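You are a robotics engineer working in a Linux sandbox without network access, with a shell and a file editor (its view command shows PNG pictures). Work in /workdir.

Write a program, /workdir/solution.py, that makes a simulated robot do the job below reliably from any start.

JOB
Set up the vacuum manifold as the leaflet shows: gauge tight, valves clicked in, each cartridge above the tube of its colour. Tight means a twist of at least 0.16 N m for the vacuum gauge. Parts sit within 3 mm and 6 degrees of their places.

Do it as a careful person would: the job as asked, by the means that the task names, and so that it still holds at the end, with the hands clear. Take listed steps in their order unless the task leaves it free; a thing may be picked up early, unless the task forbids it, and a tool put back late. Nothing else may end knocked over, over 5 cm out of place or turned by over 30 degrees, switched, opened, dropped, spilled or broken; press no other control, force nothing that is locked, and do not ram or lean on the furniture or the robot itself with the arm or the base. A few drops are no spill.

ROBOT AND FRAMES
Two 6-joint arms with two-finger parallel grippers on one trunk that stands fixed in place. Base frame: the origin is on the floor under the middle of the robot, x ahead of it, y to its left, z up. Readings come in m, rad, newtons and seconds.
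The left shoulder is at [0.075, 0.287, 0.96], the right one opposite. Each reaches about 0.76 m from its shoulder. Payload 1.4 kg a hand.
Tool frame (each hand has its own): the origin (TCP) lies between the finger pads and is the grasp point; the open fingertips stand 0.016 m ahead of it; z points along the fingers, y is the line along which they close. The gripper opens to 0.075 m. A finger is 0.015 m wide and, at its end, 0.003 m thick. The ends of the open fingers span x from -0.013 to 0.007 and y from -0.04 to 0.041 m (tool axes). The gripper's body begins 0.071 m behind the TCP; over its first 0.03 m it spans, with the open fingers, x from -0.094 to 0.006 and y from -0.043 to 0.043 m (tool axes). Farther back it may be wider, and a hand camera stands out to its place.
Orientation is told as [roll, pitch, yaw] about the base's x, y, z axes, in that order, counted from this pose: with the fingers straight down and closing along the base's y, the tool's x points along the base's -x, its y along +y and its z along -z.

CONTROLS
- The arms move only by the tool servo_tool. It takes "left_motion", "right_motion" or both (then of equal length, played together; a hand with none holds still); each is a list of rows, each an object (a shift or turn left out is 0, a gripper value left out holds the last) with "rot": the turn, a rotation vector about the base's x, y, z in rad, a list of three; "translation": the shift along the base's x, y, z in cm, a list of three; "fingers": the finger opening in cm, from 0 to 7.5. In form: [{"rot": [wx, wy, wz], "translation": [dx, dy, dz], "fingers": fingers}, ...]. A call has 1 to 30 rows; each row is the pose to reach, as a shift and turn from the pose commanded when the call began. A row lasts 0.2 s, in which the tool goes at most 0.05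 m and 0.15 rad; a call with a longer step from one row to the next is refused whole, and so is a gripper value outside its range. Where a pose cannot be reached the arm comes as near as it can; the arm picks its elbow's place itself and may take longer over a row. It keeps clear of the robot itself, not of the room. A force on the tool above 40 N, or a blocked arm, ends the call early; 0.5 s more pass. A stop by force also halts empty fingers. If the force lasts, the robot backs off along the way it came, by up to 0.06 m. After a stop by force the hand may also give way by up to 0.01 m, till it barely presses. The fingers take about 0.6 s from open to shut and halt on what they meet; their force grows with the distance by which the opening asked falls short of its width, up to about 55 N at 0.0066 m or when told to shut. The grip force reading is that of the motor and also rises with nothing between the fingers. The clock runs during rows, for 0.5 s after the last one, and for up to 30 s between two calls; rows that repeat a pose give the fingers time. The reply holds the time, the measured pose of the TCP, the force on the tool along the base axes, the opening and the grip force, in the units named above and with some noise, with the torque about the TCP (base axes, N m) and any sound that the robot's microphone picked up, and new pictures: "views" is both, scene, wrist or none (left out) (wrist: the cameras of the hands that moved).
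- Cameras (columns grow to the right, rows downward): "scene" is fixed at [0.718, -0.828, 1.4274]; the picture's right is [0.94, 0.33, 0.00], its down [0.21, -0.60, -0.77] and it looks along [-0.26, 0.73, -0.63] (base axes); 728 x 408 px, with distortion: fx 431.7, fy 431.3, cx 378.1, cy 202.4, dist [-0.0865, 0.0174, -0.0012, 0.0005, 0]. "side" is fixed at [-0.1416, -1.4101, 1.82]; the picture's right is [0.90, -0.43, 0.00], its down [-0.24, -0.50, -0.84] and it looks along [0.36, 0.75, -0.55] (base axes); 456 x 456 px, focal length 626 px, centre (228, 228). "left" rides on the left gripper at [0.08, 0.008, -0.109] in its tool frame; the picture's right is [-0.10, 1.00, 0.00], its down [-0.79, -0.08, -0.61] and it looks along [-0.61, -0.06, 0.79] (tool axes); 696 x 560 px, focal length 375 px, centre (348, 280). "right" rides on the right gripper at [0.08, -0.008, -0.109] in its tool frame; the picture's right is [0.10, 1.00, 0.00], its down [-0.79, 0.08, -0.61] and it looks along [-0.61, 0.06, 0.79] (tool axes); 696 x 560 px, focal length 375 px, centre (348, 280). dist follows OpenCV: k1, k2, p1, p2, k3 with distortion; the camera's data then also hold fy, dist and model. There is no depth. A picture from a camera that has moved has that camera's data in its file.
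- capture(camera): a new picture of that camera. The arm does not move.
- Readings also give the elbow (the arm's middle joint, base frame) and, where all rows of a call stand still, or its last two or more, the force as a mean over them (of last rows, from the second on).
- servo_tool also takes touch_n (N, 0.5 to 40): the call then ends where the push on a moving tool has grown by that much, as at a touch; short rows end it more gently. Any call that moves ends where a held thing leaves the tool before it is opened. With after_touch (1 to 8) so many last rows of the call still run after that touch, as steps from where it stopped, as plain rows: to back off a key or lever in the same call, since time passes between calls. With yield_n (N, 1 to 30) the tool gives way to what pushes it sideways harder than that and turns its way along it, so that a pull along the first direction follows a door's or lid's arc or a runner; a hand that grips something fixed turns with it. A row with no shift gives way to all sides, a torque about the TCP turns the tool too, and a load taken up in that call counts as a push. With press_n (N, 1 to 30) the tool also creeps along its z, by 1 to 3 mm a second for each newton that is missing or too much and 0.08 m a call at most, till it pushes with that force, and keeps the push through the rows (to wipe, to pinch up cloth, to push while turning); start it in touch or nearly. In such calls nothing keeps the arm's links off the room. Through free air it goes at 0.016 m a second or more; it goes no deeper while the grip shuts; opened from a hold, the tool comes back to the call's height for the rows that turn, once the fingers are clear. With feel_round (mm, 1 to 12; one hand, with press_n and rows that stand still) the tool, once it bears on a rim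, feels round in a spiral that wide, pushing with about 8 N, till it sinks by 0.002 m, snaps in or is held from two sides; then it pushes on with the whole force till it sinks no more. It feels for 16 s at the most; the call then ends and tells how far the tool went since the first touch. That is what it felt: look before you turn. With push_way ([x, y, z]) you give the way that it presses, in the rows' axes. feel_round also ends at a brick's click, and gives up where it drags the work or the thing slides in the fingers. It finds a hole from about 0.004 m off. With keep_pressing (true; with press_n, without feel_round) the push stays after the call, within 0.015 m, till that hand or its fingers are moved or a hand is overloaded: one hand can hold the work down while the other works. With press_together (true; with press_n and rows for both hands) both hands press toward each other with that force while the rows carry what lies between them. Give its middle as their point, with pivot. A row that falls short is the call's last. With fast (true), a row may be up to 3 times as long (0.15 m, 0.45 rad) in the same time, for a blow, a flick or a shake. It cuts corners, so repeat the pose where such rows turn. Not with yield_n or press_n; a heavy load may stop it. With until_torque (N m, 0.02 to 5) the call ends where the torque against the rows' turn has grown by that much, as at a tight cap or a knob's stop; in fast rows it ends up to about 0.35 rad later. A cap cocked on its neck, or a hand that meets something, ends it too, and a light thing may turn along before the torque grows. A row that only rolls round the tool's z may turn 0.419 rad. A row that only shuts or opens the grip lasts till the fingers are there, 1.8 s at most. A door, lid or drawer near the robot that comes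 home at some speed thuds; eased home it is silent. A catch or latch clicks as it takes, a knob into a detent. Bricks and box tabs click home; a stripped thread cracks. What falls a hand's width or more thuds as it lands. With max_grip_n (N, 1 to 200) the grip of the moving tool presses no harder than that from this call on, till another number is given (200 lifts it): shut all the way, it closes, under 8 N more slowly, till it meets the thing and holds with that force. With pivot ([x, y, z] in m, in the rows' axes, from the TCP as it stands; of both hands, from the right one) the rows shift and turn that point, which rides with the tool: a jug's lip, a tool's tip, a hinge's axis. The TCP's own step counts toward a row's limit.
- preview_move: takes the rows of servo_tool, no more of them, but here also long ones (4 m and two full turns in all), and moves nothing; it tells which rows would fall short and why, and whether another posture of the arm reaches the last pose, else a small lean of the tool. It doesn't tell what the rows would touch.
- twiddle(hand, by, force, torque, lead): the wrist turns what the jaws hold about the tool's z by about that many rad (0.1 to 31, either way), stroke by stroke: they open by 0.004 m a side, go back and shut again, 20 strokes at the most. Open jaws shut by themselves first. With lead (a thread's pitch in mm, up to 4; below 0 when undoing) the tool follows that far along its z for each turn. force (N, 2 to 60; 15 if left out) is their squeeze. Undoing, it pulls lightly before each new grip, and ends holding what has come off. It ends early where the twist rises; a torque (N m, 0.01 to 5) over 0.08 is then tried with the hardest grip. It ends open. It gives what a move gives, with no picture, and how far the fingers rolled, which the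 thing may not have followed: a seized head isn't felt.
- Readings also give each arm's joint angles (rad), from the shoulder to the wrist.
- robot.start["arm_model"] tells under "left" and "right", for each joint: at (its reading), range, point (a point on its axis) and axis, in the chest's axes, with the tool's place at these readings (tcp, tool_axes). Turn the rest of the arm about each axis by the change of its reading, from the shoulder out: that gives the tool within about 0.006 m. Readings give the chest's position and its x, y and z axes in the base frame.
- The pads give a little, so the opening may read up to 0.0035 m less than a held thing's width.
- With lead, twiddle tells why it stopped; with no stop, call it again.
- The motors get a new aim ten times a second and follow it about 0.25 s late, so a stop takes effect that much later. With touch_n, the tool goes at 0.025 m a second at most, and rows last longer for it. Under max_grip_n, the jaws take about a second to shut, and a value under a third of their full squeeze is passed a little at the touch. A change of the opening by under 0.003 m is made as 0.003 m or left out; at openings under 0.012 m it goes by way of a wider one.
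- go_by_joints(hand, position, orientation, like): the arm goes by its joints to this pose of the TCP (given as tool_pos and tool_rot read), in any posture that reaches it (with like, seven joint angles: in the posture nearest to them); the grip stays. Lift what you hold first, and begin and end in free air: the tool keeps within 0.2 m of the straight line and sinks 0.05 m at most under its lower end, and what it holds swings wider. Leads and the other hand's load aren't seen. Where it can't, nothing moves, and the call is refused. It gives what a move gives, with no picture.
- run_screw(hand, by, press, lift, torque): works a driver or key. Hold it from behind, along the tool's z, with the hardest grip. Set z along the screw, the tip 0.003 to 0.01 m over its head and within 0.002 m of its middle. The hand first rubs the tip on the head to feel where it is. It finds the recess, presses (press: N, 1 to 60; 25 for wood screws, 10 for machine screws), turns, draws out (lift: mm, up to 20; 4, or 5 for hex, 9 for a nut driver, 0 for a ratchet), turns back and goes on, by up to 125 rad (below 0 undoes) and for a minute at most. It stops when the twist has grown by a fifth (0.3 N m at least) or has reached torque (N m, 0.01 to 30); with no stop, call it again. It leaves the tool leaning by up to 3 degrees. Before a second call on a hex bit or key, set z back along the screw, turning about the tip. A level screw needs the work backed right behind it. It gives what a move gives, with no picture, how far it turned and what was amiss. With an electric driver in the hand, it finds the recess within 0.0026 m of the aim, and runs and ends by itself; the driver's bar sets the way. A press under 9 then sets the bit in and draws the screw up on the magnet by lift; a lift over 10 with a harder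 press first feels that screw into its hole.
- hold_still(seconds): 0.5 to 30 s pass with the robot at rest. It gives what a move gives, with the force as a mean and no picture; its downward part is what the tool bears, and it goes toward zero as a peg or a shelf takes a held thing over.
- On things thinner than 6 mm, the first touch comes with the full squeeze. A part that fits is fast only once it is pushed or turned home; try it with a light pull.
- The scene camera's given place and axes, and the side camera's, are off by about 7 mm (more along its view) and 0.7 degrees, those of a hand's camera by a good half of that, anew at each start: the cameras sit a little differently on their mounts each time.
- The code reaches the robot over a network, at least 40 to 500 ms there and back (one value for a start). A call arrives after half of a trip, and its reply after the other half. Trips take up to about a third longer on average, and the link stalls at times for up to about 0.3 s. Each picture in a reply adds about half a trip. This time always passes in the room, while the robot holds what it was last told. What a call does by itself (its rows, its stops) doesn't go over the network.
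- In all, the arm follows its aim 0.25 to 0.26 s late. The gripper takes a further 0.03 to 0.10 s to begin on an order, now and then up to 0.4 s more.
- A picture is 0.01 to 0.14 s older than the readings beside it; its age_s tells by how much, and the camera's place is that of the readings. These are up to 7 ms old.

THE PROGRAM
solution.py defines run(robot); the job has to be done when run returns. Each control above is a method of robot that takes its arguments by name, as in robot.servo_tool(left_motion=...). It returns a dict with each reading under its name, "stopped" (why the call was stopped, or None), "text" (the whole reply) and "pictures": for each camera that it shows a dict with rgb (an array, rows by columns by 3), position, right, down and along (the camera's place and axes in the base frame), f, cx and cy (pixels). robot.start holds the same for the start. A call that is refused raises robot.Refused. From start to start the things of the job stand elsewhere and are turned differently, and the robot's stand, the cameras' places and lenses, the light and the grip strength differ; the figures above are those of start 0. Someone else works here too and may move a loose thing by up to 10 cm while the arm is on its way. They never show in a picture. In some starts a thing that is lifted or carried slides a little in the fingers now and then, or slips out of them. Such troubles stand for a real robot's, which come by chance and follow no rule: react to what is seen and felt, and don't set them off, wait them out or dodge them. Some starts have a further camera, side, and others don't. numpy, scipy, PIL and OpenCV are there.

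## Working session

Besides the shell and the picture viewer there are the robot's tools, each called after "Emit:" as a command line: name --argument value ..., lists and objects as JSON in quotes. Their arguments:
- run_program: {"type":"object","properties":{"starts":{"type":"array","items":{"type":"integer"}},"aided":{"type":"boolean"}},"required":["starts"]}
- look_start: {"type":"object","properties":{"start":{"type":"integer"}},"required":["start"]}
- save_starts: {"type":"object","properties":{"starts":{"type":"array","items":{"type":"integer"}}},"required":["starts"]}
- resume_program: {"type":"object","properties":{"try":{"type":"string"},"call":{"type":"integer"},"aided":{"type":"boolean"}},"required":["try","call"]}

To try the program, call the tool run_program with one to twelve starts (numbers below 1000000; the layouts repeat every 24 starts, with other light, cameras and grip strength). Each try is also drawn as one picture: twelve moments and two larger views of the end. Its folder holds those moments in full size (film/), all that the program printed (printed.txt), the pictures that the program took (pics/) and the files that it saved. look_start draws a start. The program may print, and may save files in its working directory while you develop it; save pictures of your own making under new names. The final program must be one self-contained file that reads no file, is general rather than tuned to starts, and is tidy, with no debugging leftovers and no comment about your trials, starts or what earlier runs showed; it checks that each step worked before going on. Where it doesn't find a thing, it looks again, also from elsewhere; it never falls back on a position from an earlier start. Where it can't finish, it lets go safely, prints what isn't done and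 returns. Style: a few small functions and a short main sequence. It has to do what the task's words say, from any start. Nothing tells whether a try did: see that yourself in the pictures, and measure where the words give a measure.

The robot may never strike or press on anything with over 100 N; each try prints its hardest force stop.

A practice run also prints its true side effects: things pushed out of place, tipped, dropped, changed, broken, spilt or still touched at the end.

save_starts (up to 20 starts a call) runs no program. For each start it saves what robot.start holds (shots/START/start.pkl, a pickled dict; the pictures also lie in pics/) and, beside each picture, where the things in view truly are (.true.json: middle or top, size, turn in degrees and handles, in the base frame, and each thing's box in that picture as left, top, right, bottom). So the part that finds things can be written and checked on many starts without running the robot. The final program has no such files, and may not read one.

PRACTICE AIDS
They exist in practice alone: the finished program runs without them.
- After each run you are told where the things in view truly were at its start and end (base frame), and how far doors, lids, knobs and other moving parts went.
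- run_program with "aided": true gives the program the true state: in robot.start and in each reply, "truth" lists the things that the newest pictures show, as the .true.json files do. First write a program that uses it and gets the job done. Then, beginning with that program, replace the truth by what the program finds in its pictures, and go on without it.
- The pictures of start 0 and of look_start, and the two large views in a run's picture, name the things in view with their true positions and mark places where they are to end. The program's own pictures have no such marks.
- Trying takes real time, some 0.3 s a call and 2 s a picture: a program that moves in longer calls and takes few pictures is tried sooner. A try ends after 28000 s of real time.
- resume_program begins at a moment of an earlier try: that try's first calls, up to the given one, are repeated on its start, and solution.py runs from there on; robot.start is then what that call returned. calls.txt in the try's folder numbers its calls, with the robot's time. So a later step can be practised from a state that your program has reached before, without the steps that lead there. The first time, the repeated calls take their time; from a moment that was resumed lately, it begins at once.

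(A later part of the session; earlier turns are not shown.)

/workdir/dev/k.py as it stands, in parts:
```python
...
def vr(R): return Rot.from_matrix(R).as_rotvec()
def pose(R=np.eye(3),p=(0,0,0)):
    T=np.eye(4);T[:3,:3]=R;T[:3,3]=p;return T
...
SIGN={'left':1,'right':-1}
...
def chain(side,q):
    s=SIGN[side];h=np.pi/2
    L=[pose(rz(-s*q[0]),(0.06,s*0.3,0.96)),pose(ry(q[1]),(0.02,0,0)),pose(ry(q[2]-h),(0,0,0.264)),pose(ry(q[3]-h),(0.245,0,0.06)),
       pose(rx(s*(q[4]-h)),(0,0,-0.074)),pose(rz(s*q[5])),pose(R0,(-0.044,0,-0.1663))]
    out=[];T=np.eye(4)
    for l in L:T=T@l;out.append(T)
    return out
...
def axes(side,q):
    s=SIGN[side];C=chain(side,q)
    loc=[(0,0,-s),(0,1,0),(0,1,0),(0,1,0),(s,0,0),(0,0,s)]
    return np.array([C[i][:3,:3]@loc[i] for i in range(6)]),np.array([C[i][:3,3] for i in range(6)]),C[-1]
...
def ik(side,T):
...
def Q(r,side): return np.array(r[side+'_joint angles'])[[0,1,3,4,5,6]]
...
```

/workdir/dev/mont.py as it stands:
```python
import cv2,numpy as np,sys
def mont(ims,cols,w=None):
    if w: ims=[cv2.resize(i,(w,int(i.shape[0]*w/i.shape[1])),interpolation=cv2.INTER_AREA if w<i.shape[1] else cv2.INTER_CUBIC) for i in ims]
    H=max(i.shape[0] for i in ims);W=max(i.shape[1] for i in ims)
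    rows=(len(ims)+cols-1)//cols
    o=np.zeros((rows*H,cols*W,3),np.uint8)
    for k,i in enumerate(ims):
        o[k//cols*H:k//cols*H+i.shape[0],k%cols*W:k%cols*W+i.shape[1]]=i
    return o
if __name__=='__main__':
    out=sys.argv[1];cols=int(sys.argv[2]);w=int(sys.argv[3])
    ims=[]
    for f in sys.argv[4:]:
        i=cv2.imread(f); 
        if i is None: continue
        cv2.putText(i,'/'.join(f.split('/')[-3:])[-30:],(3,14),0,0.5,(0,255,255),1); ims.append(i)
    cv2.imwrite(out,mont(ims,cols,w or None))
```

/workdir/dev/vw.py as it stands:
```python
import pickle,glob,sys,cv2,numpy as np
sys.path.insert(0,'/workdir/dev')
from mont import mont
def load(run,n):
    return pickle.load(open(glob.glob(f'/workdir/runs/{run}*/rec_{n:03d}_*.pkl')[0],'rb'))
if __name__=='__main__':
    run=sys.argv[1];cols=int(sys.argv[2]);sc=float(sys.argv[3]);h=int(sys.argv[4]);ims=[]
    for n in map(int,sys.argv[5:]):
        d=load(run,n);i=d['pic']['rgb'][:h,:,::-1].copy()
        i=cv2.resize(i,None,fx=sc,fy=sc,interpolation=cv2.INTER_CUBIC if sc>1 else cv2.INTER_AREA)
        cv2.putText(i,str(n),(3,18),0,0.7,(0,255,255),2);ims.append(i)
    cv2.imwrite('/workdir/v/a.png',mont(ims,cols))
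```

View /workdir/v/a.png

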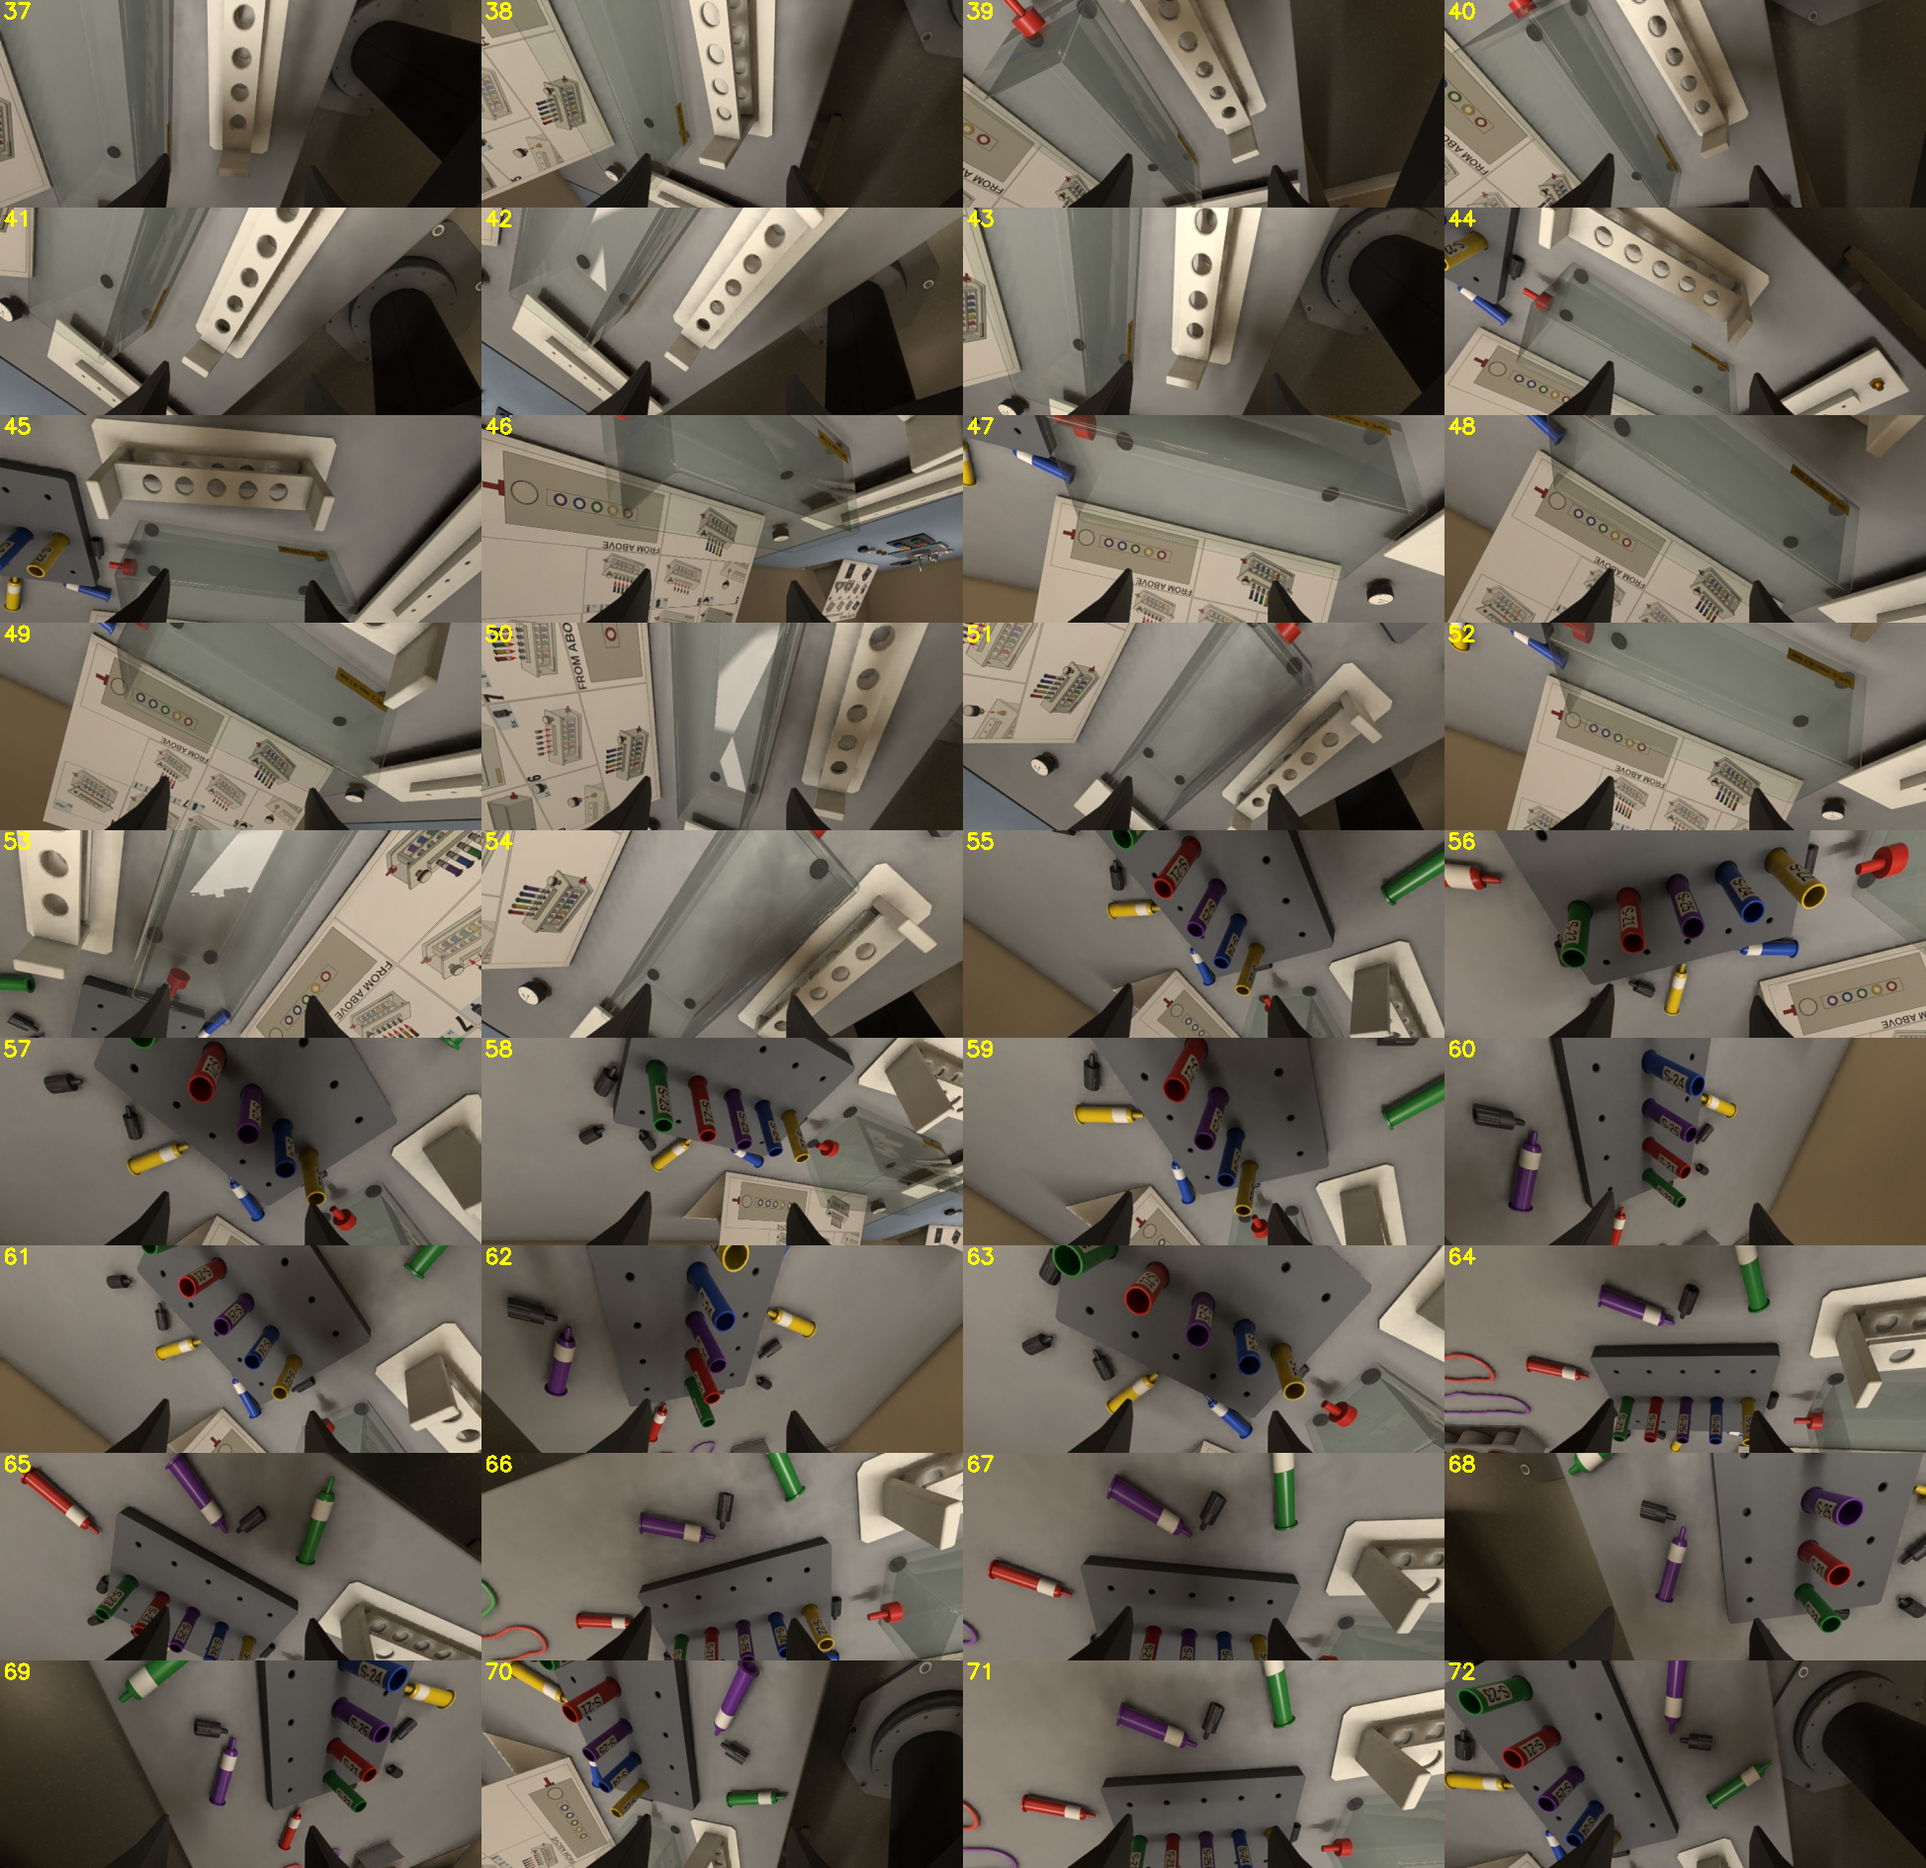

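```bash
cd /workdir; cat > dev/sfm.py <<'E'
import sys,glob;sys.path.insert(0,'/workdir/dev')
from k import *
from vw import load
F=375.4;K=np.array([[F,0,347.5],[0,F,279.5],[0,0,1]])
def campose(p):
    R=np.array([p['right'],p['down'],p['along']]).T;u,_,vt=np.linalg.svd(R);return pose(u@vt,p['position'])
def gripmask(ds):
    m=np.percentile(np.array([d['pic']['rgb'].max(2) for d in ds]),75,axis=0)
    g=(m<62).astype(np.uint8);g[400:]=1
    return cv2.dilate(g,np.ones((13,13)))==0
if __name__=='__main__':
    run=sys.argv[1];n=len(glob.glob(f'runs/{run}*/rec_*'))
    D=[load(run,i+1) for i in range(n)]
    M={s:gripmask([d for d in D if d['side']==s]) for s in SIGN}
    sift=cv2.SIFT_create(2500,contrastThreshold=0.015,enable_precise_upscale=True)
    KP=[];DE=[]
    for d in D:
        g=cv2.cvtColor(d['pic']['rgb'],cv2.COLOR_RGB2GRAY)
        k,de=sift.detectAndCompute(g,M[d['side']].astype(np.uint8))
        de=np.sqrt(de/de.sum(1,keepdims=True))
        KP.append(np.array([x.pt for x in k]));DE.append(de)
    C=[campose(d['pic']) for d in D]
    pairs={}
    for i in range(n):
        for j in range(i):
            S=DE[i]@DE[j].T;b=S.argmax(1);S2=np.partition(S,-2,axis=1)[:,-2]
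            d1=np.sqrt(np.maximum(2-2*S.max(1),0));d2=np.sqrt(2-2*S2)
            ok=(d1<0.8*d2)&(S.argmax(0)[b]==np.arange(len(b)));a=np.where(ok)[0];b=b[ok]
            if len(a)<8:continue
            ra=np.c_[(KP[i][a]-K[:2,2])/F,np.ones(len(a))]@C[i][:3,:3].T;rb=np.c_[(KP[j][b]-K[:2,2])/F,np.ones(len(a))]@C[j][:3,:3].T
            pa=C[i][:3,3]+ra*((0.77-C[i][2,3])/ra[:,2])[:,None];pb=C[j][:3,3]+rb*((0.77-C[j][2,3])/rb[:,2])[:,None]
            nn=np.cross(ra,rb);nn/=np.linalg.norm(nn,axis=1)[:,None];ok=np.abs(nn@(C[i][:3,3]-C[j][:3,3]))<0.04
            a,b=a[ok],b[ok]
            if len(a)<8:continue
            E,inl=cv2.findEssentialMat(KP[i][a],KP[j][b],K,cv2.RANSAC,0.999,1.0)
            if inl is None or inl.sum()<10 or E.shape[0]!=3:continue
            _,R,t,_=cv2.recoverPose(E,KP[i][a],KP[j][b],K,mask=inl.copy())
            if np.linalg.norm(vr(R@(C[j][:3,:3].T@C[i][:3,:3]).T))>0.25:continue
            inl=inl.ravel()>0;pairs[i,j]=(a[inl],b[inl])
    print(len(pairs),[sum(len(v[0]) for k,v in pairs.items() if i in k) for i in range(n)])
    pickle.dump((KP,pairs,C,[(d['side'],Q(d,d['side']),ik(d['side'],d['cmd'])) for d in D],M),open(f'dev/m{run}.pkl','wb'))
E
time python3 dev/sfm.py 005
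```

```text
843 [156, 804, 1102, 1051, 783, 318, 882, 683, 827, 1600, 1636, 1861, 1679, 1024, 1131, 2072, 1664, 1919, 199, 391, 292, 198, 526, 42, 966, 209, 107, 988, 1192, 1432, 1252, 1033, 565, 1114, 350, 1518, 151, 934, 669, 883, 91, 84, 343, 1290, 1138, 1558, 2073, 2300, 2300, 1086, 796, 2335, 659, 449, 856, 918, 430, 596, 520, 269, 702, 178, 350, 386, 459, 497, 435, 75, 258, 472, 537, 395]
real	0m43.082s
user	1m15.526s
sys	0m2.099s
```

```bash
cd /workdir; cat > dev/ba.py <<'E'
from sfm import *
import scipy.sparse as sp, scipy.sparse.linalg as spl
run=sys.argv[1]
KP,pairs,C,QS,M=pickle.load(open(f'dev/m{run}.pkl','rb'));n=len(C)
par={}
def find(x):
    while par.setdefault(x,x)!=x: par[x]=par[par[x]];x=par[x]
    return x
for (i,j),(a,b) in pairs.items():
    for u,v in zip(a,b):par[find((i,u))]=find((j,v))
tr={}
for x in list(par):tr.setdefault(find(x),[]).append(x)
tr=[t for t in tr.values() if len(t)>=3 and len(set(i for i,_ in t))==len(t)]
ci=np.array([i for t in tr for i,_ in t]);pi=np.array([k for k,t in enumerate(tr) for _ in t]);uv=np.array([KP[i][u] for t in tr for i,u in t])
print(len(tr),len(ci))
Rs=np.array([c[:3,:3] for c in C]);ps=np.array([c[:3,3] for c in C]);R00=Rs.copy();p00=ps.copy()
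def tri():
    r=np.einsum('nij,nj->ni',Rs[ci],np.c_[(uv-K[:2,2])/F,np.ones(len(ci))]);r/=np.linalg.norm(r,axis=1)[:,None]
    P=np.eye(3)-r[:,:,None]*r[:,None];A=np.zeros((len(tr),3,3));b=np.zeros((len(tr),3))
    np.add.at(A,pi,P);np.add.at(b,pi,np.einsum('nij,nj->ni',P,ps[ci]))
    A+=1e-3*np.eye(3);b+=1e-3*np.array([.6,0,.78])
    return np.linalg.solve(A,b[...,None])[...,0]
X=tri()
for it in range(70):
    if it in(10,20,30):X=tri()
    Y=np.einsum('nji,nj->ni',Rs[ci],X[pi]-ps[ci]);z=np.maximum(Y[:,2],0.05)
    e=Y[:,:2]/z[:,None]*F+K[:2,2]-uv;en=np.linalg.norm(e,axis=1)
    s=max(0.6,20*0.88**it);w=1/np.sqrt(1+(en/s)**2)/s*(Y[:,2]>0.05)
    Jy=np.zeros((len(ci),2,3));Jy[:,0,0]=Jy[:,1,1]=F/z;Jy[:,:,2]=-F*Y[:,:2]/z[:,None]**2
    JX=Jy@Rs[ci].transpose(0,2,1);Jr=np.cross(JX,(X[pi]-ps[ci])[:,None,:])
    V=np.concatenate([-JX,Jr,JX],2)*w[:,None,None]
    cols=np.concatenate([ci[:,None]*6+np.arange(6),6*n+pi[:,None]*3+np.arange(3)],1)
    J=sp.csr_matrix((V.ravel(),(np.repeat(np.arange(2*len(ci)),9),np.repeat(cols,2,0).ravel())),shape=(2*len(ci),6*n+3*len(tr)))
    pw=np.r_[np.tile([1/0.02]*3+[1/0.1]*3,n),np.zeros(3*len(tr))]
    pe=np.r_[np.c_[ps-p00,Rot.from_matrix(Rs@R00.transpose(0,2,1)).as_rotvec()].ravel(),np.zeros(3*len(tr))]
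    H=J.T@J+sp.diags(pw**2+np.r_[np.zeros(6*n),np.full(3*len(tr),100.)]);g=J.T@(e*w[:,None]).ravel()+pw**2*pe
    A=H[:6*n,:6*n].toarray();B=H[:6*n,6*n:];Cc=H[6*n:,6*n:].tobsr((3,3));Ci=sp.bsr_matrix((np.linalg.inv(Cc.data),Cc.indices,Cc.indptr)).tocsr()
    S=A-(B@Ci@B.T).toarray();dc=-np.linalg.solve(S,g[:6*n]-B@(Ci@g[6*n:]));dx=-Ci@(g[6*n:]+B.T@dc)
    dc=dc.reshape(n,6);ps+=dc[:,:3];Rs=Rot.from_rotvec(dc[:,3:]).as_matrix()@Rs;X+=dx.reshape(-1,3)
    if it%10==9:print(it,np.median(en),(en<1.5).mean())
cnt=np.bincount(ci[en<1.2],minlength=n);print(cnt)
pickle.dump((Rs,ps,cnt,X,S,ci,pi,uv,en),open(f'dev/ba{run}.pkl','wb'))
E
time python3 dev/ba.py 005
cat > dev/fit.py <<'E'
from sfm import *
from scipy.optimize import least_squares
run=sys.argv[1]
KP,pairs,C,QS,M=pickle.load(open(f'dev/m{run}.pkl','rb'));n=len(C)
Rs,ps,cnt,X,S,*_=pickle.load(open(f'dev/ba{run}.pkl','rb'))
MOUNT={}
for s in SIGN:
    L=[inv(fk(s,q))@C[i] for i,(sd,q,_) in enumerate(QS) if sd==s]
    MOUNT[s]=pose(Rot.from_matrix([l[:3,:3] for l in L]).mean().as_matrix(),np.mean([l[:3,3] for l in L],0));print(MOUNT[s][:3].ravel())
QM=[ik(sd,C[i]@inv(MOUNT[sd])) for i,(sd,_,_) in enumerate(QS)]
def grav(s,q):
    Cn=chain(s,q);A,P,T=axes(s,q)
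    ms=[(1,1.4,(0,0,.13)),(2,1.0,(.12,0,.055)),(3,.45,(0,0,-.05)),(4,.4,(0,0,-.02)),(6,.75,(-.035,0,-.09))]
    t=np.zeros(6)
    for l,m,c in ms:
        p=Cn[l][:3,:3]@c+Cn[l][:3,3]
        for j in range(min(l+1,6)):t[j]+=np.cross(p-P[j],[0,0,-9.81*m])@A[j]
    return t
G=np.array([grav(QS[i][0],QM[i]) for i in range(n)])
def se3(x):return pose(rv(x[3:6]),x[:3])
good=[i for i in range(n) if cnt[i]>=25]
def world(x,i):
    c=np.array([.45,0,.85]);return pose(rv(x[3:6])@Rs[i],rv(x[3:6])@(ps[i]-c)*(1+x[6])+c+x[:3])
def dqs(x):
    out=[]
    for i in good:
        s=QS[i][0];k=7+(s=='right')*6
        out.append(ik(s,world(x,i)@inv(MOUNT[s]@se3(x[k:k+6])))-QM[i])
    return np.array(out)
def feats(i,j): return [1,G[i,j],np.tanh(G[i,j]/0.05),np.sin(QM[i][j]),np.cos(QM[i][j])][:NF]
def res(x,show=False):
    d=dqs(x);r=[]
    for s in SIGN:
        k=[a for a,i in enumerate(good) if QS[i][0]==s]
        for j in range(6):
            A=np.array([feats(good[a],j) for a in k]);c=np.linalg.solve(A.T@A+1e-3*np.eye(NF),A.T@d[k,j]);e=d[k,j]-A@c;r+=list(e/0.003)
            if show:print(s,j+1,'coef',c*1000,'raw sd',d[k,j].std().round(4),'res sd',e.std().round(4),'G',G[[good[a] for a in k],j].min().round(2),G[[good[a] for a in k],j].max().round(2))
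    return np.r_[r,x[:3]/0.01,x[3:6]/0.05,x[7:10]/0.004,x[10:13]/0.007,x[13:16]/0.004,x[16:19]/0.007]
for NF in (1,2,3,5):
    o=least_squares(res,np.zeros(19),loss='soft_l1');print(NF,o.x*1000);res(o.x,True)
    if NF==3:pickle.dump((o.x,dqs(o.x),good,G,QM,[world(o.x,i) for i in range(n)],MOUNT),open(f'dev/fit{run}.pkl','wb'))
E
python3 dev/fit.py 005; python3 -c "import matplotlib;print(matplotlib.__version__)"
```

```text
1529 7757
9 0.6646630974273252 0.745906922779425
19 0.40970026302929335 0.8231274977439732
29 0.28792655577497034 0.8182286966610803
39 0.2805224039674403 0.8159082119376048
49 0.2776756581153127 0.8178419492071677
59 0.2762101705155672 0.8182286966610803
69 0.27642758636266024 0.8187443599329638
[ 27  78 101  83  76  60 107  41  84 130 161 178  93 106 104 155 157 130  30  41  37  13  44  21  83  36  27 111 115  81 118 121  45 102  54 137  24  72  60  84  22  14
  48  97  76 149 167 189 205 116  63 181  79  39  97 105  74  78  62  58 103  43  73  77 109 117  99  17  60  62 102  80]
[-0.0975 -0.7874 -0.6087  0.0799  0.9952 -0.0771 -0.0596  0.0079  0.     -0.6116  0.7912 -0.1084]
[ 0.0975 -0.7872 -0.609   0.0803  0.9952  0.0767  0.0602 -0.0079 -0.0006 -0.6119  0.7909 -0.1094]
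real	0m3.966s
user	0m3.933s
sys	0m0.123s
Traceback (most recent call last):
  File "/workdir/dev/fit.py", line 40, in <module>
    o=least_squares(res,np.zeros(19),loss='soft_l1');print(NF,o.x*1000);res(o.x,True)
  File "/workdir/dev/fit.py", line 32, in res
    d=dqs(x);r=[]
  File "/workdir/dev/fit.py", line 28, in dqs
    out.append(ik(s,world(x,i)@inv(MOUNT[s]@se3(x[k:k+6])))-QM[i])
               ~~~~~~~~~~~~~~~~~~~~~~~~~~~~~~~~~~~~~~~~~~~~^~~~~~
TypeError: unsupported operand type(s) for -: 'NoneType' and 'float'
Traceback (most recent call last):
  File "<string>", line 1, in <module>
    import matplotlib;print(matplotlib.__version__)
    ^^^^^^^^^^^^^^^^^
ModuleNotFoundError: No module named 'matplotlib'
```

```bash
cd /workdir; cat > dev/fit.py <<'E'
from sfm import *
import scipy.sparse as sp
run=sys.argv[1]
KP,pairs,C,QS,M=pickle.load(open(f'dev/m{run}.pkl','rb'));n=len(C)
Rs,ps,cnt,X,S,ci,pi,uv,en=pickle.load(open(f'dev/ba{run}.pkl','rb'))
ok=en<1.5;ok&=np.bincount(pi[ok],minlength=len(X))[pi]>=3;ci,pi,uv=ci[ok],pi[ok],uv[ok]
from scipy.optimize import least_squares
def mount(s):
    g=SIGN[s];z=np.array([-0.6088,-g*0.0598,0.7911]);z/=np.linalg.norm(z);x=np.array([-g*0.0976,0.9952,0]);x-=z*(x@z);x/=np.linalg.norm(x)
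    return pose(np.array([x,np.cross(z,x),z]).T,(0.0801,g*0.0079,-0.1089))
MOUNT={s:mount(s) for s in SIGN}
QM=[ik(sd,C[i]@inv(MOUNT[sd])) for i,(sd,_,_) in enumerate(QS)]
print('q check',np.array([QM[i]-QS[i][1] for i in range(n)]).std(0),np.array([QM[i]-QS[i][1] for i in range(n)]).mean(0))
def grav(s,q):
    Cn=chain(s,q);A,P,T=axes(s,q)
    ms=[(1,1.4,(0,0,.13)),(2,1.0,(.12,0,.055)),(3,.45,(0,0,-.05)),(4,.4,(0,0,-.02)),(6,.75,(-.035,0,-.09))]
    t=np.zeros(6)
    for l,m,c in ms:
        p=Cn[l][:3,:3]@c+Cn[l][:3,3]
        for j in range(min(l+1,6)):t[j]+=np.cross(p-P[j],[0,0,-9.81*m])@A[j]
    return t
G=np.array([grav(QS[i][0],QM[i]) for i in range(n)])
def se3(x):return pose(rv(x[3:6]),x[:3])
def tri(Rs,ps):
    r=np.einsum('nij,nj->ni',Rs[ci],np.c_[(uv-K[:2,2])/F,np.ones(len(ci))]);r/=np.linalg.norm(r,axis=1)[:,None]
    P=np.eye(3)-r[:,:,None]*r[:,None];A=np.zeros((len(X),3,3));b=np.zeros((len(X),3))
    np.add.at(A,pi,P);np.add.at(b,pi,np.einsum('nij,nj->ni',P,ps[ci]))
    A+=1e-6*np.eye(3);b+=1e-6*X
    return np.linalg.solve(A,b[...,None])[...,0]
def reduced(Rs,ps,X,s=0.5):
    Y=np.einsum('nji,nj->ni',Rs[ci],X[pi]-ps[ci]);z=np.maximum(Y[:,2],0.05)
    e=Y[:,:2]/z[:,None]*F+K[:2,2]-uv;en=np.linalg.norm(e,axis=1)
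    w=1/np.sqrt(1+(en/s)**2)/s*(Y[:,2]>0.05)
    Jy=np.zeros((len(ci),2,3));Jy[:,0,0]=Jy[:,1,1]=F/z;Jy[:,:,2]=-F*Y[:,:2]/z[:,None]**2
    JX=Jy@Rs[ci].transpose(0,2,1);Jr=np.cross(JX,(X[pi]-ps[ci])[:,None,:])
    V=np.concatenate([-JX,Jr,JX],2)*w[:,None,None]
    cols=np.concatenate([ci[:,None]*6+np.arange(6),6*n+pi[:,None]*3+np.arange(3)],1)
    J=sp.csr_matrix((V.ravel(),(np.repeat(np.arange(2*len(ci)),9),np.repeat(cols,2,0).ravel())),shape=(2*len(ci),6*n+3*len(X)))
    H=J.T@J+sp.diags(np.r_[np.zeros(6*n),np.full(3*len(X),10.)]);g=J.T@(e*w[:,None]).ravel()
    A=H[:6*n,:6*n].toarray();B=H[:6*n,6*n:];Cc=H[6*n:,6*n:].tobsr((3,3));Ci=sp.bsr_matrix((np.linalg.inv(Cc.data),Cc.indices,Cc.indptr)).tocsr()
    return A-(B@Ci@B.T).toarray(),g[:6*n]-B@(Ci@g[6*n:]),lambda dc:(-Ci@(g[6*n:]+B.T@dc)).reshape(-1,3),en
def solve(feats,sd,sq,X=X,show=True):
    NF=len(sd);NP=2*(6+6*NF);x=np.zeros(NP+6*n);pw=1/np.r_[np.tile(np.r_[[.003]*3,[.006]*3,np.tile(sd,6)],2),np.full(6*n,sq)]
    Fe=np.array([[feats(i,j) for j in range(6)] for i in range(n)])
    for it in range(25):
        Cs=[];J=np.zeros((6*n,len(x)))
        for i in range(n):
            s=QS[i][0];k=(s=='right')*NP//2
            q=QM[i]+(Fe[i]*x[k+6:k+NP//2].reshape(6,NF)).sum(1)+x[NP+6*i:NP+6*i+6]
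            A,P,T=axes(s,q);c=T@MOUNT[s]@se3(x[k:k+6]);Cs.append(c)
            Jq=np.vstack([np.cross(A,c[:3,3]-P).T,A.T]);r=slice(6*i,6*i+6)
            J[r,NP+6*i:NP+6*i+6]=Jq;J[r,k+6:k+NP//2]=(Jq[:,:,None]*Fe[i][None]).reshape(6,-1);J[r,k:k+6]=np.kron(np.eye(2),c[:3,:3])
        Cs=np.array(Cs)
        if it<12:X=tri(Cs[:,:3,:3],Cs[:,:3,3])
        S,g,back,en=reduced(Cs[:,:3,:3],Cs[:,:3,3],X,max(0.5,20*0.6**it))
        H=J.T@S@J+np.diag(pw**2);dx=-np.linalg.solve(H,J.T@g+pw**2*x);x+=dx;X=X+back(J@dx)
    print('px',np.median(en).round(3),en.mean().round(3),'resid sd mrad',[(x[NP:].reshape(n,6)[[QS[i][0]==s for i in range(n)]].std(0)*1000).round(1) for s in SIGN])
    if show:
        se=np.sqrt(np.diag(inv(H)))
        for k in(0,NP//2):print(' mount',x[k:k+6]*1000);print(np.c_[x[k+6:k+NP//2].reshape(6,NF).T*1000,se[k+6:k+NP//2].reshape(6,NF).T*1000].round(1))
    return x,Cs,X,x[NP:].reshape(n,6)
if __name__=='__main__':
    print(G.min(0),G.max(0))
    solve(lambda i,j:[1],[.05],.005)
    solve(lambda i,j:[1,G[i,j]],[.05,.05],.005)
    x,Cs,X,E=solve(lambda i,j:[1,G[i,j],np.tanh(G[i,j]/.03)],[.05,.05,.02],.005)
    pickle.dump((Cs,X),open(f'dev/fit{run}.pkl','wb'))
    print(np.c_[E*1000,G,(np.array(QM)-[q[2] for q in QS])*1000].round(1)[:36])
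E
time python3 dev/fit.py 005
```

```text
q check [0.0008 0.0023 0.0023 0.0015 0.0008 0.0008] [-0.0004  0.001  -0.0017  0.0012 -0.0004 -0.0002]
[ 0.      3.2999  4.8413 -0.2346 -0.2777 -0.0406] [ 0.     12.3718  6.1171  1.0717  0.3623  0.0301]
px 0.2 0.314 resid sd mrad [array([1.9, 1.6, 1.3, 1.2, 1.9, 1. ]), array([2. , 2. , 2. , 1.9, 2. , 1.4])]
 mount [ 2.4565  2.4752 -6.6209  1.0684  2.3894 -0.5196]
[[-20.6  18.9   3.1 -47.    1.5  43.3   1.5   2.9   3.2   3.7   2.    5.9]]
 mount [0.0617 0.9487 7.004  3.7208 2.5984 1.435 ]
[[ 16.6  19.2   2.  -93.3   1.4 -22.9   1.6   2.8   3.5   3.5   2.    6. ]]
px 0.2 0.313 resid sd mrad [array([1.9, 1. , 1.3, 1. , 1.2, 0.9]), array([2.1, 1.8, 1.7, 1.8, 1.5, 1.4])]
 mount [ 2.3993  2.0222 -6.0444  0.6248  2.0011 -0.7942]
[[-20.9   7.2 -21.1 -43.3   0.1  43.7   1.6   7.8  27.8   4.7   2.1   5.9]
 [  0.    1.3   3.8   3.1  11.8  11.8  50.    0.7   4.7   4.2   6.3  39.3]]
 mount [-0.0168  0.7466  7.2824  2.9137  2.3124  1.2666]
[[ 16.6  13.7 -29.9 -87.7   1.3 -22.8   1.6   5.9  26.2   4.2   2.1   6. ]
 [  0.    0.8   5.2   0.6  19.5   9.8  50.    0.5   4.7   4.    8.1  40.5]]
px 0.2 0.313 resid sd mrad [array([1.9, 1. , 1.3, 0.9, 1.1, 0.9]), array([2.1, 1.8, 1.7, 1.8, 1.4, 1.4])]
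 mount [ 2.3958  1.9148 -6.0316  0.8435  1.9536 -0.8331]
[[-20.9   6.3 -18.9 -44.6   0.1  43.8   1.6  19.8  30.8   5.1   2.1   6. ]
 [  0.    1.3   4.1   1.6   5.9   0.3  50.    0.7   4.9   4.7  11.   49.6]
 [  0.    1.   -3.    1.5   1.2   1.1  20.   18.6  19.    2.7   1.9   2.9]]
 mount [-0.0193  0.6506  7.3227  3.1202  2.3468  1.2931]
[[ 16.5  11.8 -27.5 -88.1   1.4 -22.9   1.7  19.3  29.6   4.4   2.1   6. ]
 [  0.    0.8   5.7   0.1   9.3   1.1  50.    0.5   4.8   4.9  13.7  49.6]
 [  0.    1.9  -4.4   0.2   1.8   1.   20.   18.6  18.9   1.7   1.9   3. ]]
[[  1.3   1.2   0.3  -1.8  -0.1   0.4   0.    9.3   5.5   0.3   0.3  -0.    2.2   0.5 -13.6   9.8   4.    7.1]
 [ -2.1   1.6  -1.5  -1.1   1.4   1.1   0.    9.6   5.6   0.4   0.2  -0.   -3.2  -0.    0.1  -1.  -10.5  -8.8]
 [ -1.9   0.4  -0.2  -0.1  -0.9  -0.2   0.    8.9   5.7   0.5  -0.1   0.   -3.7   6.6  -1.6  -1.4  -4.7   4.6]
 [  2.3  -0.3   2.4  -0.3   1.   -1.    0.    7.3   5.8   0.7  -0.1  -0.    1.2   9.1  -3.9   0.8  -4.2  -2.7]
 [  1.3   0.5  -1.9   1.3   0.4   0.3   0.    8.7   5.8   0.6   0.   -0.    2.3  -3.5   3.5  -3.6   4.3   5.2]
 [  0.5   2.1   0.2  -1.8   1.5   2.    0.    7.6   5.8   0.6   0.    0.    0.4   5.6  -3.1   2.7   5.7   8.1]
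 [  2.7  -1.6   1.7   0.8  -0.9  -0.    0.    7.8   5.9   0.8   0.    0.    1.9  -3.4  -5.3   6.5  -5.2  -5.5]
 [  3.1   0.1  -0.8  -0.6   0.9   0.9   0.   11.6   5.2   0.1   0.   -0.   -0.1  -5.    5.1  -1.8  -5.8  -8.6]
 [ -1.    1.8  -1.6   0.9   0.3   0.2   0.    9.4   5.5   0.4  -0.2  -0.   -1.2  15.3 -11.6   4.3  -5.7  -3.2]
 [  0.9  -0.4   0.8  -0.2  -0.4  -0.4   0.    7.4   6.1   1.1  -0.1  -0.    2.6   5.6   1.6  -2.2   6.4   2.5]
 [  1.5  -1.2   1.3  -0.6   0.1   0.8   0.    8.5   6.1   1.    0.1  -0.    1.2  -2.1   0.2   2.1   3.5   3.5]
 [ -0.4  -0.6   0.1  -0.9  -0.6   0.4   0.   10.7   5.8   0.6  -0.2   0.   -2.6  -2.2  -5.2   5.9  -6.8   2.6]
 [  3.6  -0.2  -1.   -0.4   2.8   1.    0.   11.8   5.6   0.5  -0.1  -0.    1.2  -3.1  -0.3  -2.3   0.6  -4.7]
 [ -2.1   1.3  -0.7  -0.6  -1.   -0.6   0.    9.9   5.9   0.6  -0.2   0.   -2.5  17.2 -20.7  13.7  -0.6   9.2]
 [  0.1  -0.5  -1.8   1.    0.9  -0.5   0.   12.    5.6   0.4   0.2  -0.    2.4   1.4 -13.3  11.9   9.   -6.9]
 [ -1.8   0.8  -2.6  -0.1   0.2   0.1   0.   11.8   5.8   0.6  -0.   -0.   -1.6  13.4 -15.2   8.7  -4.6  -2. ]
 [ -1.3   0.6  -1.9   0.9   0.5   0.9   0.   10.8   5.7   0.5   0.4  -0.    1.6   7.9  -5.4  -1.2   7.2  10. ]
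 [  0.3  -0.6   0.5  -0.4  -0.9  -0.9   0.   12.4   5.4   0.5   0.   -0.    0.1  -8.1   8.4  -1.8  -3.8  -3.3]
 [ -0.6  -1.2  -0.5   0.7  -2.5   0.3   0.   11.6   5.1  -0.2  -0.    0.    6.6   0.6 -14.7   7.7   1.2   7.5]
 [  1.6  -0.4  -0.1   1.6  -1.   -0.7   0.    9.2   5.4   0.3   0.   -0.    2.7  -2.3 -15.3  13.6  -0.8  -4.3]
 [ -2.6   0.9  -1.3  -0.1   1.2   1.3   0.    9.9   5.3   0.   -0.    0.   -7.5  -0.7  -0.   -2.6  -0.2   2.5]
 [ -1.7   0.1   1.1   0.4  -0.2   0.    0.    8.4   5.3   0.2  -0.3   0.   -2.6   8.3  -5.6   2.1  -5.6  -6.5]
 [  2.   -0.5   0.9  -0.4   1.6  -0.2   0.    9.7   5.3   0.1   0.   -0.    3.2  -4.    4.5  -3.    6.4   5.6]
 [ -1.9   0.6  -0.6  -1.    0.    2.    0.   10.1   5.   -0.2  -0.1  -0.   -2.2  -0.1  -4.7   2.1  -4.4   5.7]
 [  1.6  -1.    1.5   0.8   0.2  -0.3   0.    8.7   5.5   0.3   0.1  -0.    3.3  12.1 -10.4   7.5   1.6  -4.7]
 [ -2.8  -0.7   1.2   0.4  -0.    0.    0.    9.9   5.2   0.   -0.    0.   -2.7  -2.1   0.9   1.2  -1.4   9.8]
 [  1.1  -0.9   1.6   1.2  -1.6   0.    0.    7.6   5.4   0.4   0.1  -0.    1.6   8.9  -7.1   3.3  -1.1  -2.6]
 [ -0.4   0.4  -0.6   1.7  -1.   -2.    0.    9.7   5.7   0.5   0.3  -0.    3.7  -1.7   1.6   5.    7.    6. ]
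 [ -2.7   0.7  -0.1  -0.6  -0.9  -0.7   0.    8.8   5.9   0.8   0.1  -0.   -3.5   7.7  -7.1   4.6  -7.1  -3.3]
 [ -2.7  -0.9   0.4  -0.8  -1.3  -1.    0.    9.9   5.9   0.7   0.   -0.   -3.   -4.8   8.3  -4.8  -4.9  -3.9]
 [ -1.2   0.4   0.9  -1.5   1.    0.8   0.    9.9   5.7   0.5  -0.3  -0.   -1.5  -3.    5.6  -6.7  -6.5  -6.9]
 [  1.7  -2.5   2.3   2.   -0.4  -0.2   0.    7.3   5.9   1.   -0.1  -0.    2.    4.9  -7.2  12.1   3.    6.9]
 [  1.8  -1.4   0.3   0.    0.3   0.5   0.   11.9   5.5   0.4   0.1  -0.    2.   -7.4   8.9  -1.2   5.5   1.8]
 [ -2.9   0.7   1.2  -0.2  -1.4  -1.8   0.    7.1   5.9   1.1  -0.    0.   -1.7  17.6 -20.    9.   -4.6  -3.7]
 [  1.5  -0.4   0.1  -0.3   0.5  -0.7   0.   12.    5.4   0.2  -0.    0.    4.2   1.7 -10.5   9.3   4.4   5.5]
 [  1.    1.   -1.7  -0.2   0.4  -1.4   0.   10.4   5.8   0.6   0.1  -0.    0.9  14.3 -15.6  12.2   2.6  -9.9]]
real	0m5.728s
user	0m10.039s
sys	0m0.240s
```

```bash
cd /workdir; cat > dev/meas.py <<'E'
from sfm import *
from mont import mont
Cs,X=pickle.load(open('/workdir/dev/fit005.pkl','rb'))
IM={}
def im(n):
    if n not in IM: IM[n]=load('005',n)['pic']['rgb'][:,:,::-1].copy()
    return IM[n]
def proj(C,P):
    Y=(np.asarray(P)-C[:3,3])@C[:3,:3];return Y[...,:2]/Y[...,2:]*F+K[:2,2]
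def plane(img,C,T,u0,u1,v0,v1,res=0.00025,ax=(0,1),w=0,gain=1.3):
    # rectify onto the plane of frame T spanned by axes ax, third coordinate w; grid every 10 mm
    u,v=np.meshgrid(np.arange(u0,u1,res),np.arange(v1,v0,-res));P=np.full(u.shape+(3,),float(w));P[...,ax[0]]=u;P[...,ax[1]]=v
    p=proj(C,P@T[:3,:3].T+T[:3,3]).astype(np.float32)
    o=cv2.convertScaleAbs(cv2.remap(img,p[...,0],p[...,1],cv2.INTER_CUBIC),alpha=gain)
    for a in range(int(np.ceil(u0*100)),int(np.floor(u1*100))+1):
        for b in range(int(np.ceil(v0*100)),int(np.floor(v1*100))+1):
            cv2.drawMarker(o,(int(round((a/100-u0)/res)),int(round((v1-b/100)/res))),(0,0,255) if a==0 or b==0 else (255,255,0) if a%5==0 or b%5==0 else (0,255,0),cv2.MARKER_CROSS,5,1)
    return o
def crop(n,x0,y0,x1,y1,s=3):
    o=cv2.convertScaleAbs(cv2.resize(im(n)[y0:y1,x0:x1],None,fx=s,fy=s,interpolation=cv2.INTER_CUBIC),alpha=1.4);cv2.putText(o,str(n),(3,18),0,0.7,(0,255,255),2);return o
def trian(obs):
    A=np.zeros((3,3));b=np.zeros(3)
    for C,u in obs:
        r=C[:3,:3]@np.r_[(np.array(u)-K[:2,2])/F,1];r/=np.linalg.norm(r);P=np.eye(3)-np.outer(r,r);A+=P;b+=P@C[:3,3]
    return np.linalg.solve(A,b)
E
cd dev; python3 - <<'E'
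from meas import *
cv2.imwrite('../v/a.png',mont([crop(5,200,0,600,200,2.4),crop(45,100,0,500,200,2.4),crop(9,150,0,550,260,2.4),crop(2,190,20,590,220,2.4),crop(62,20,50,220,240,3.5),crop(60,20,80,220,270,3.5)],2))
E
```

```text
(no output)
```

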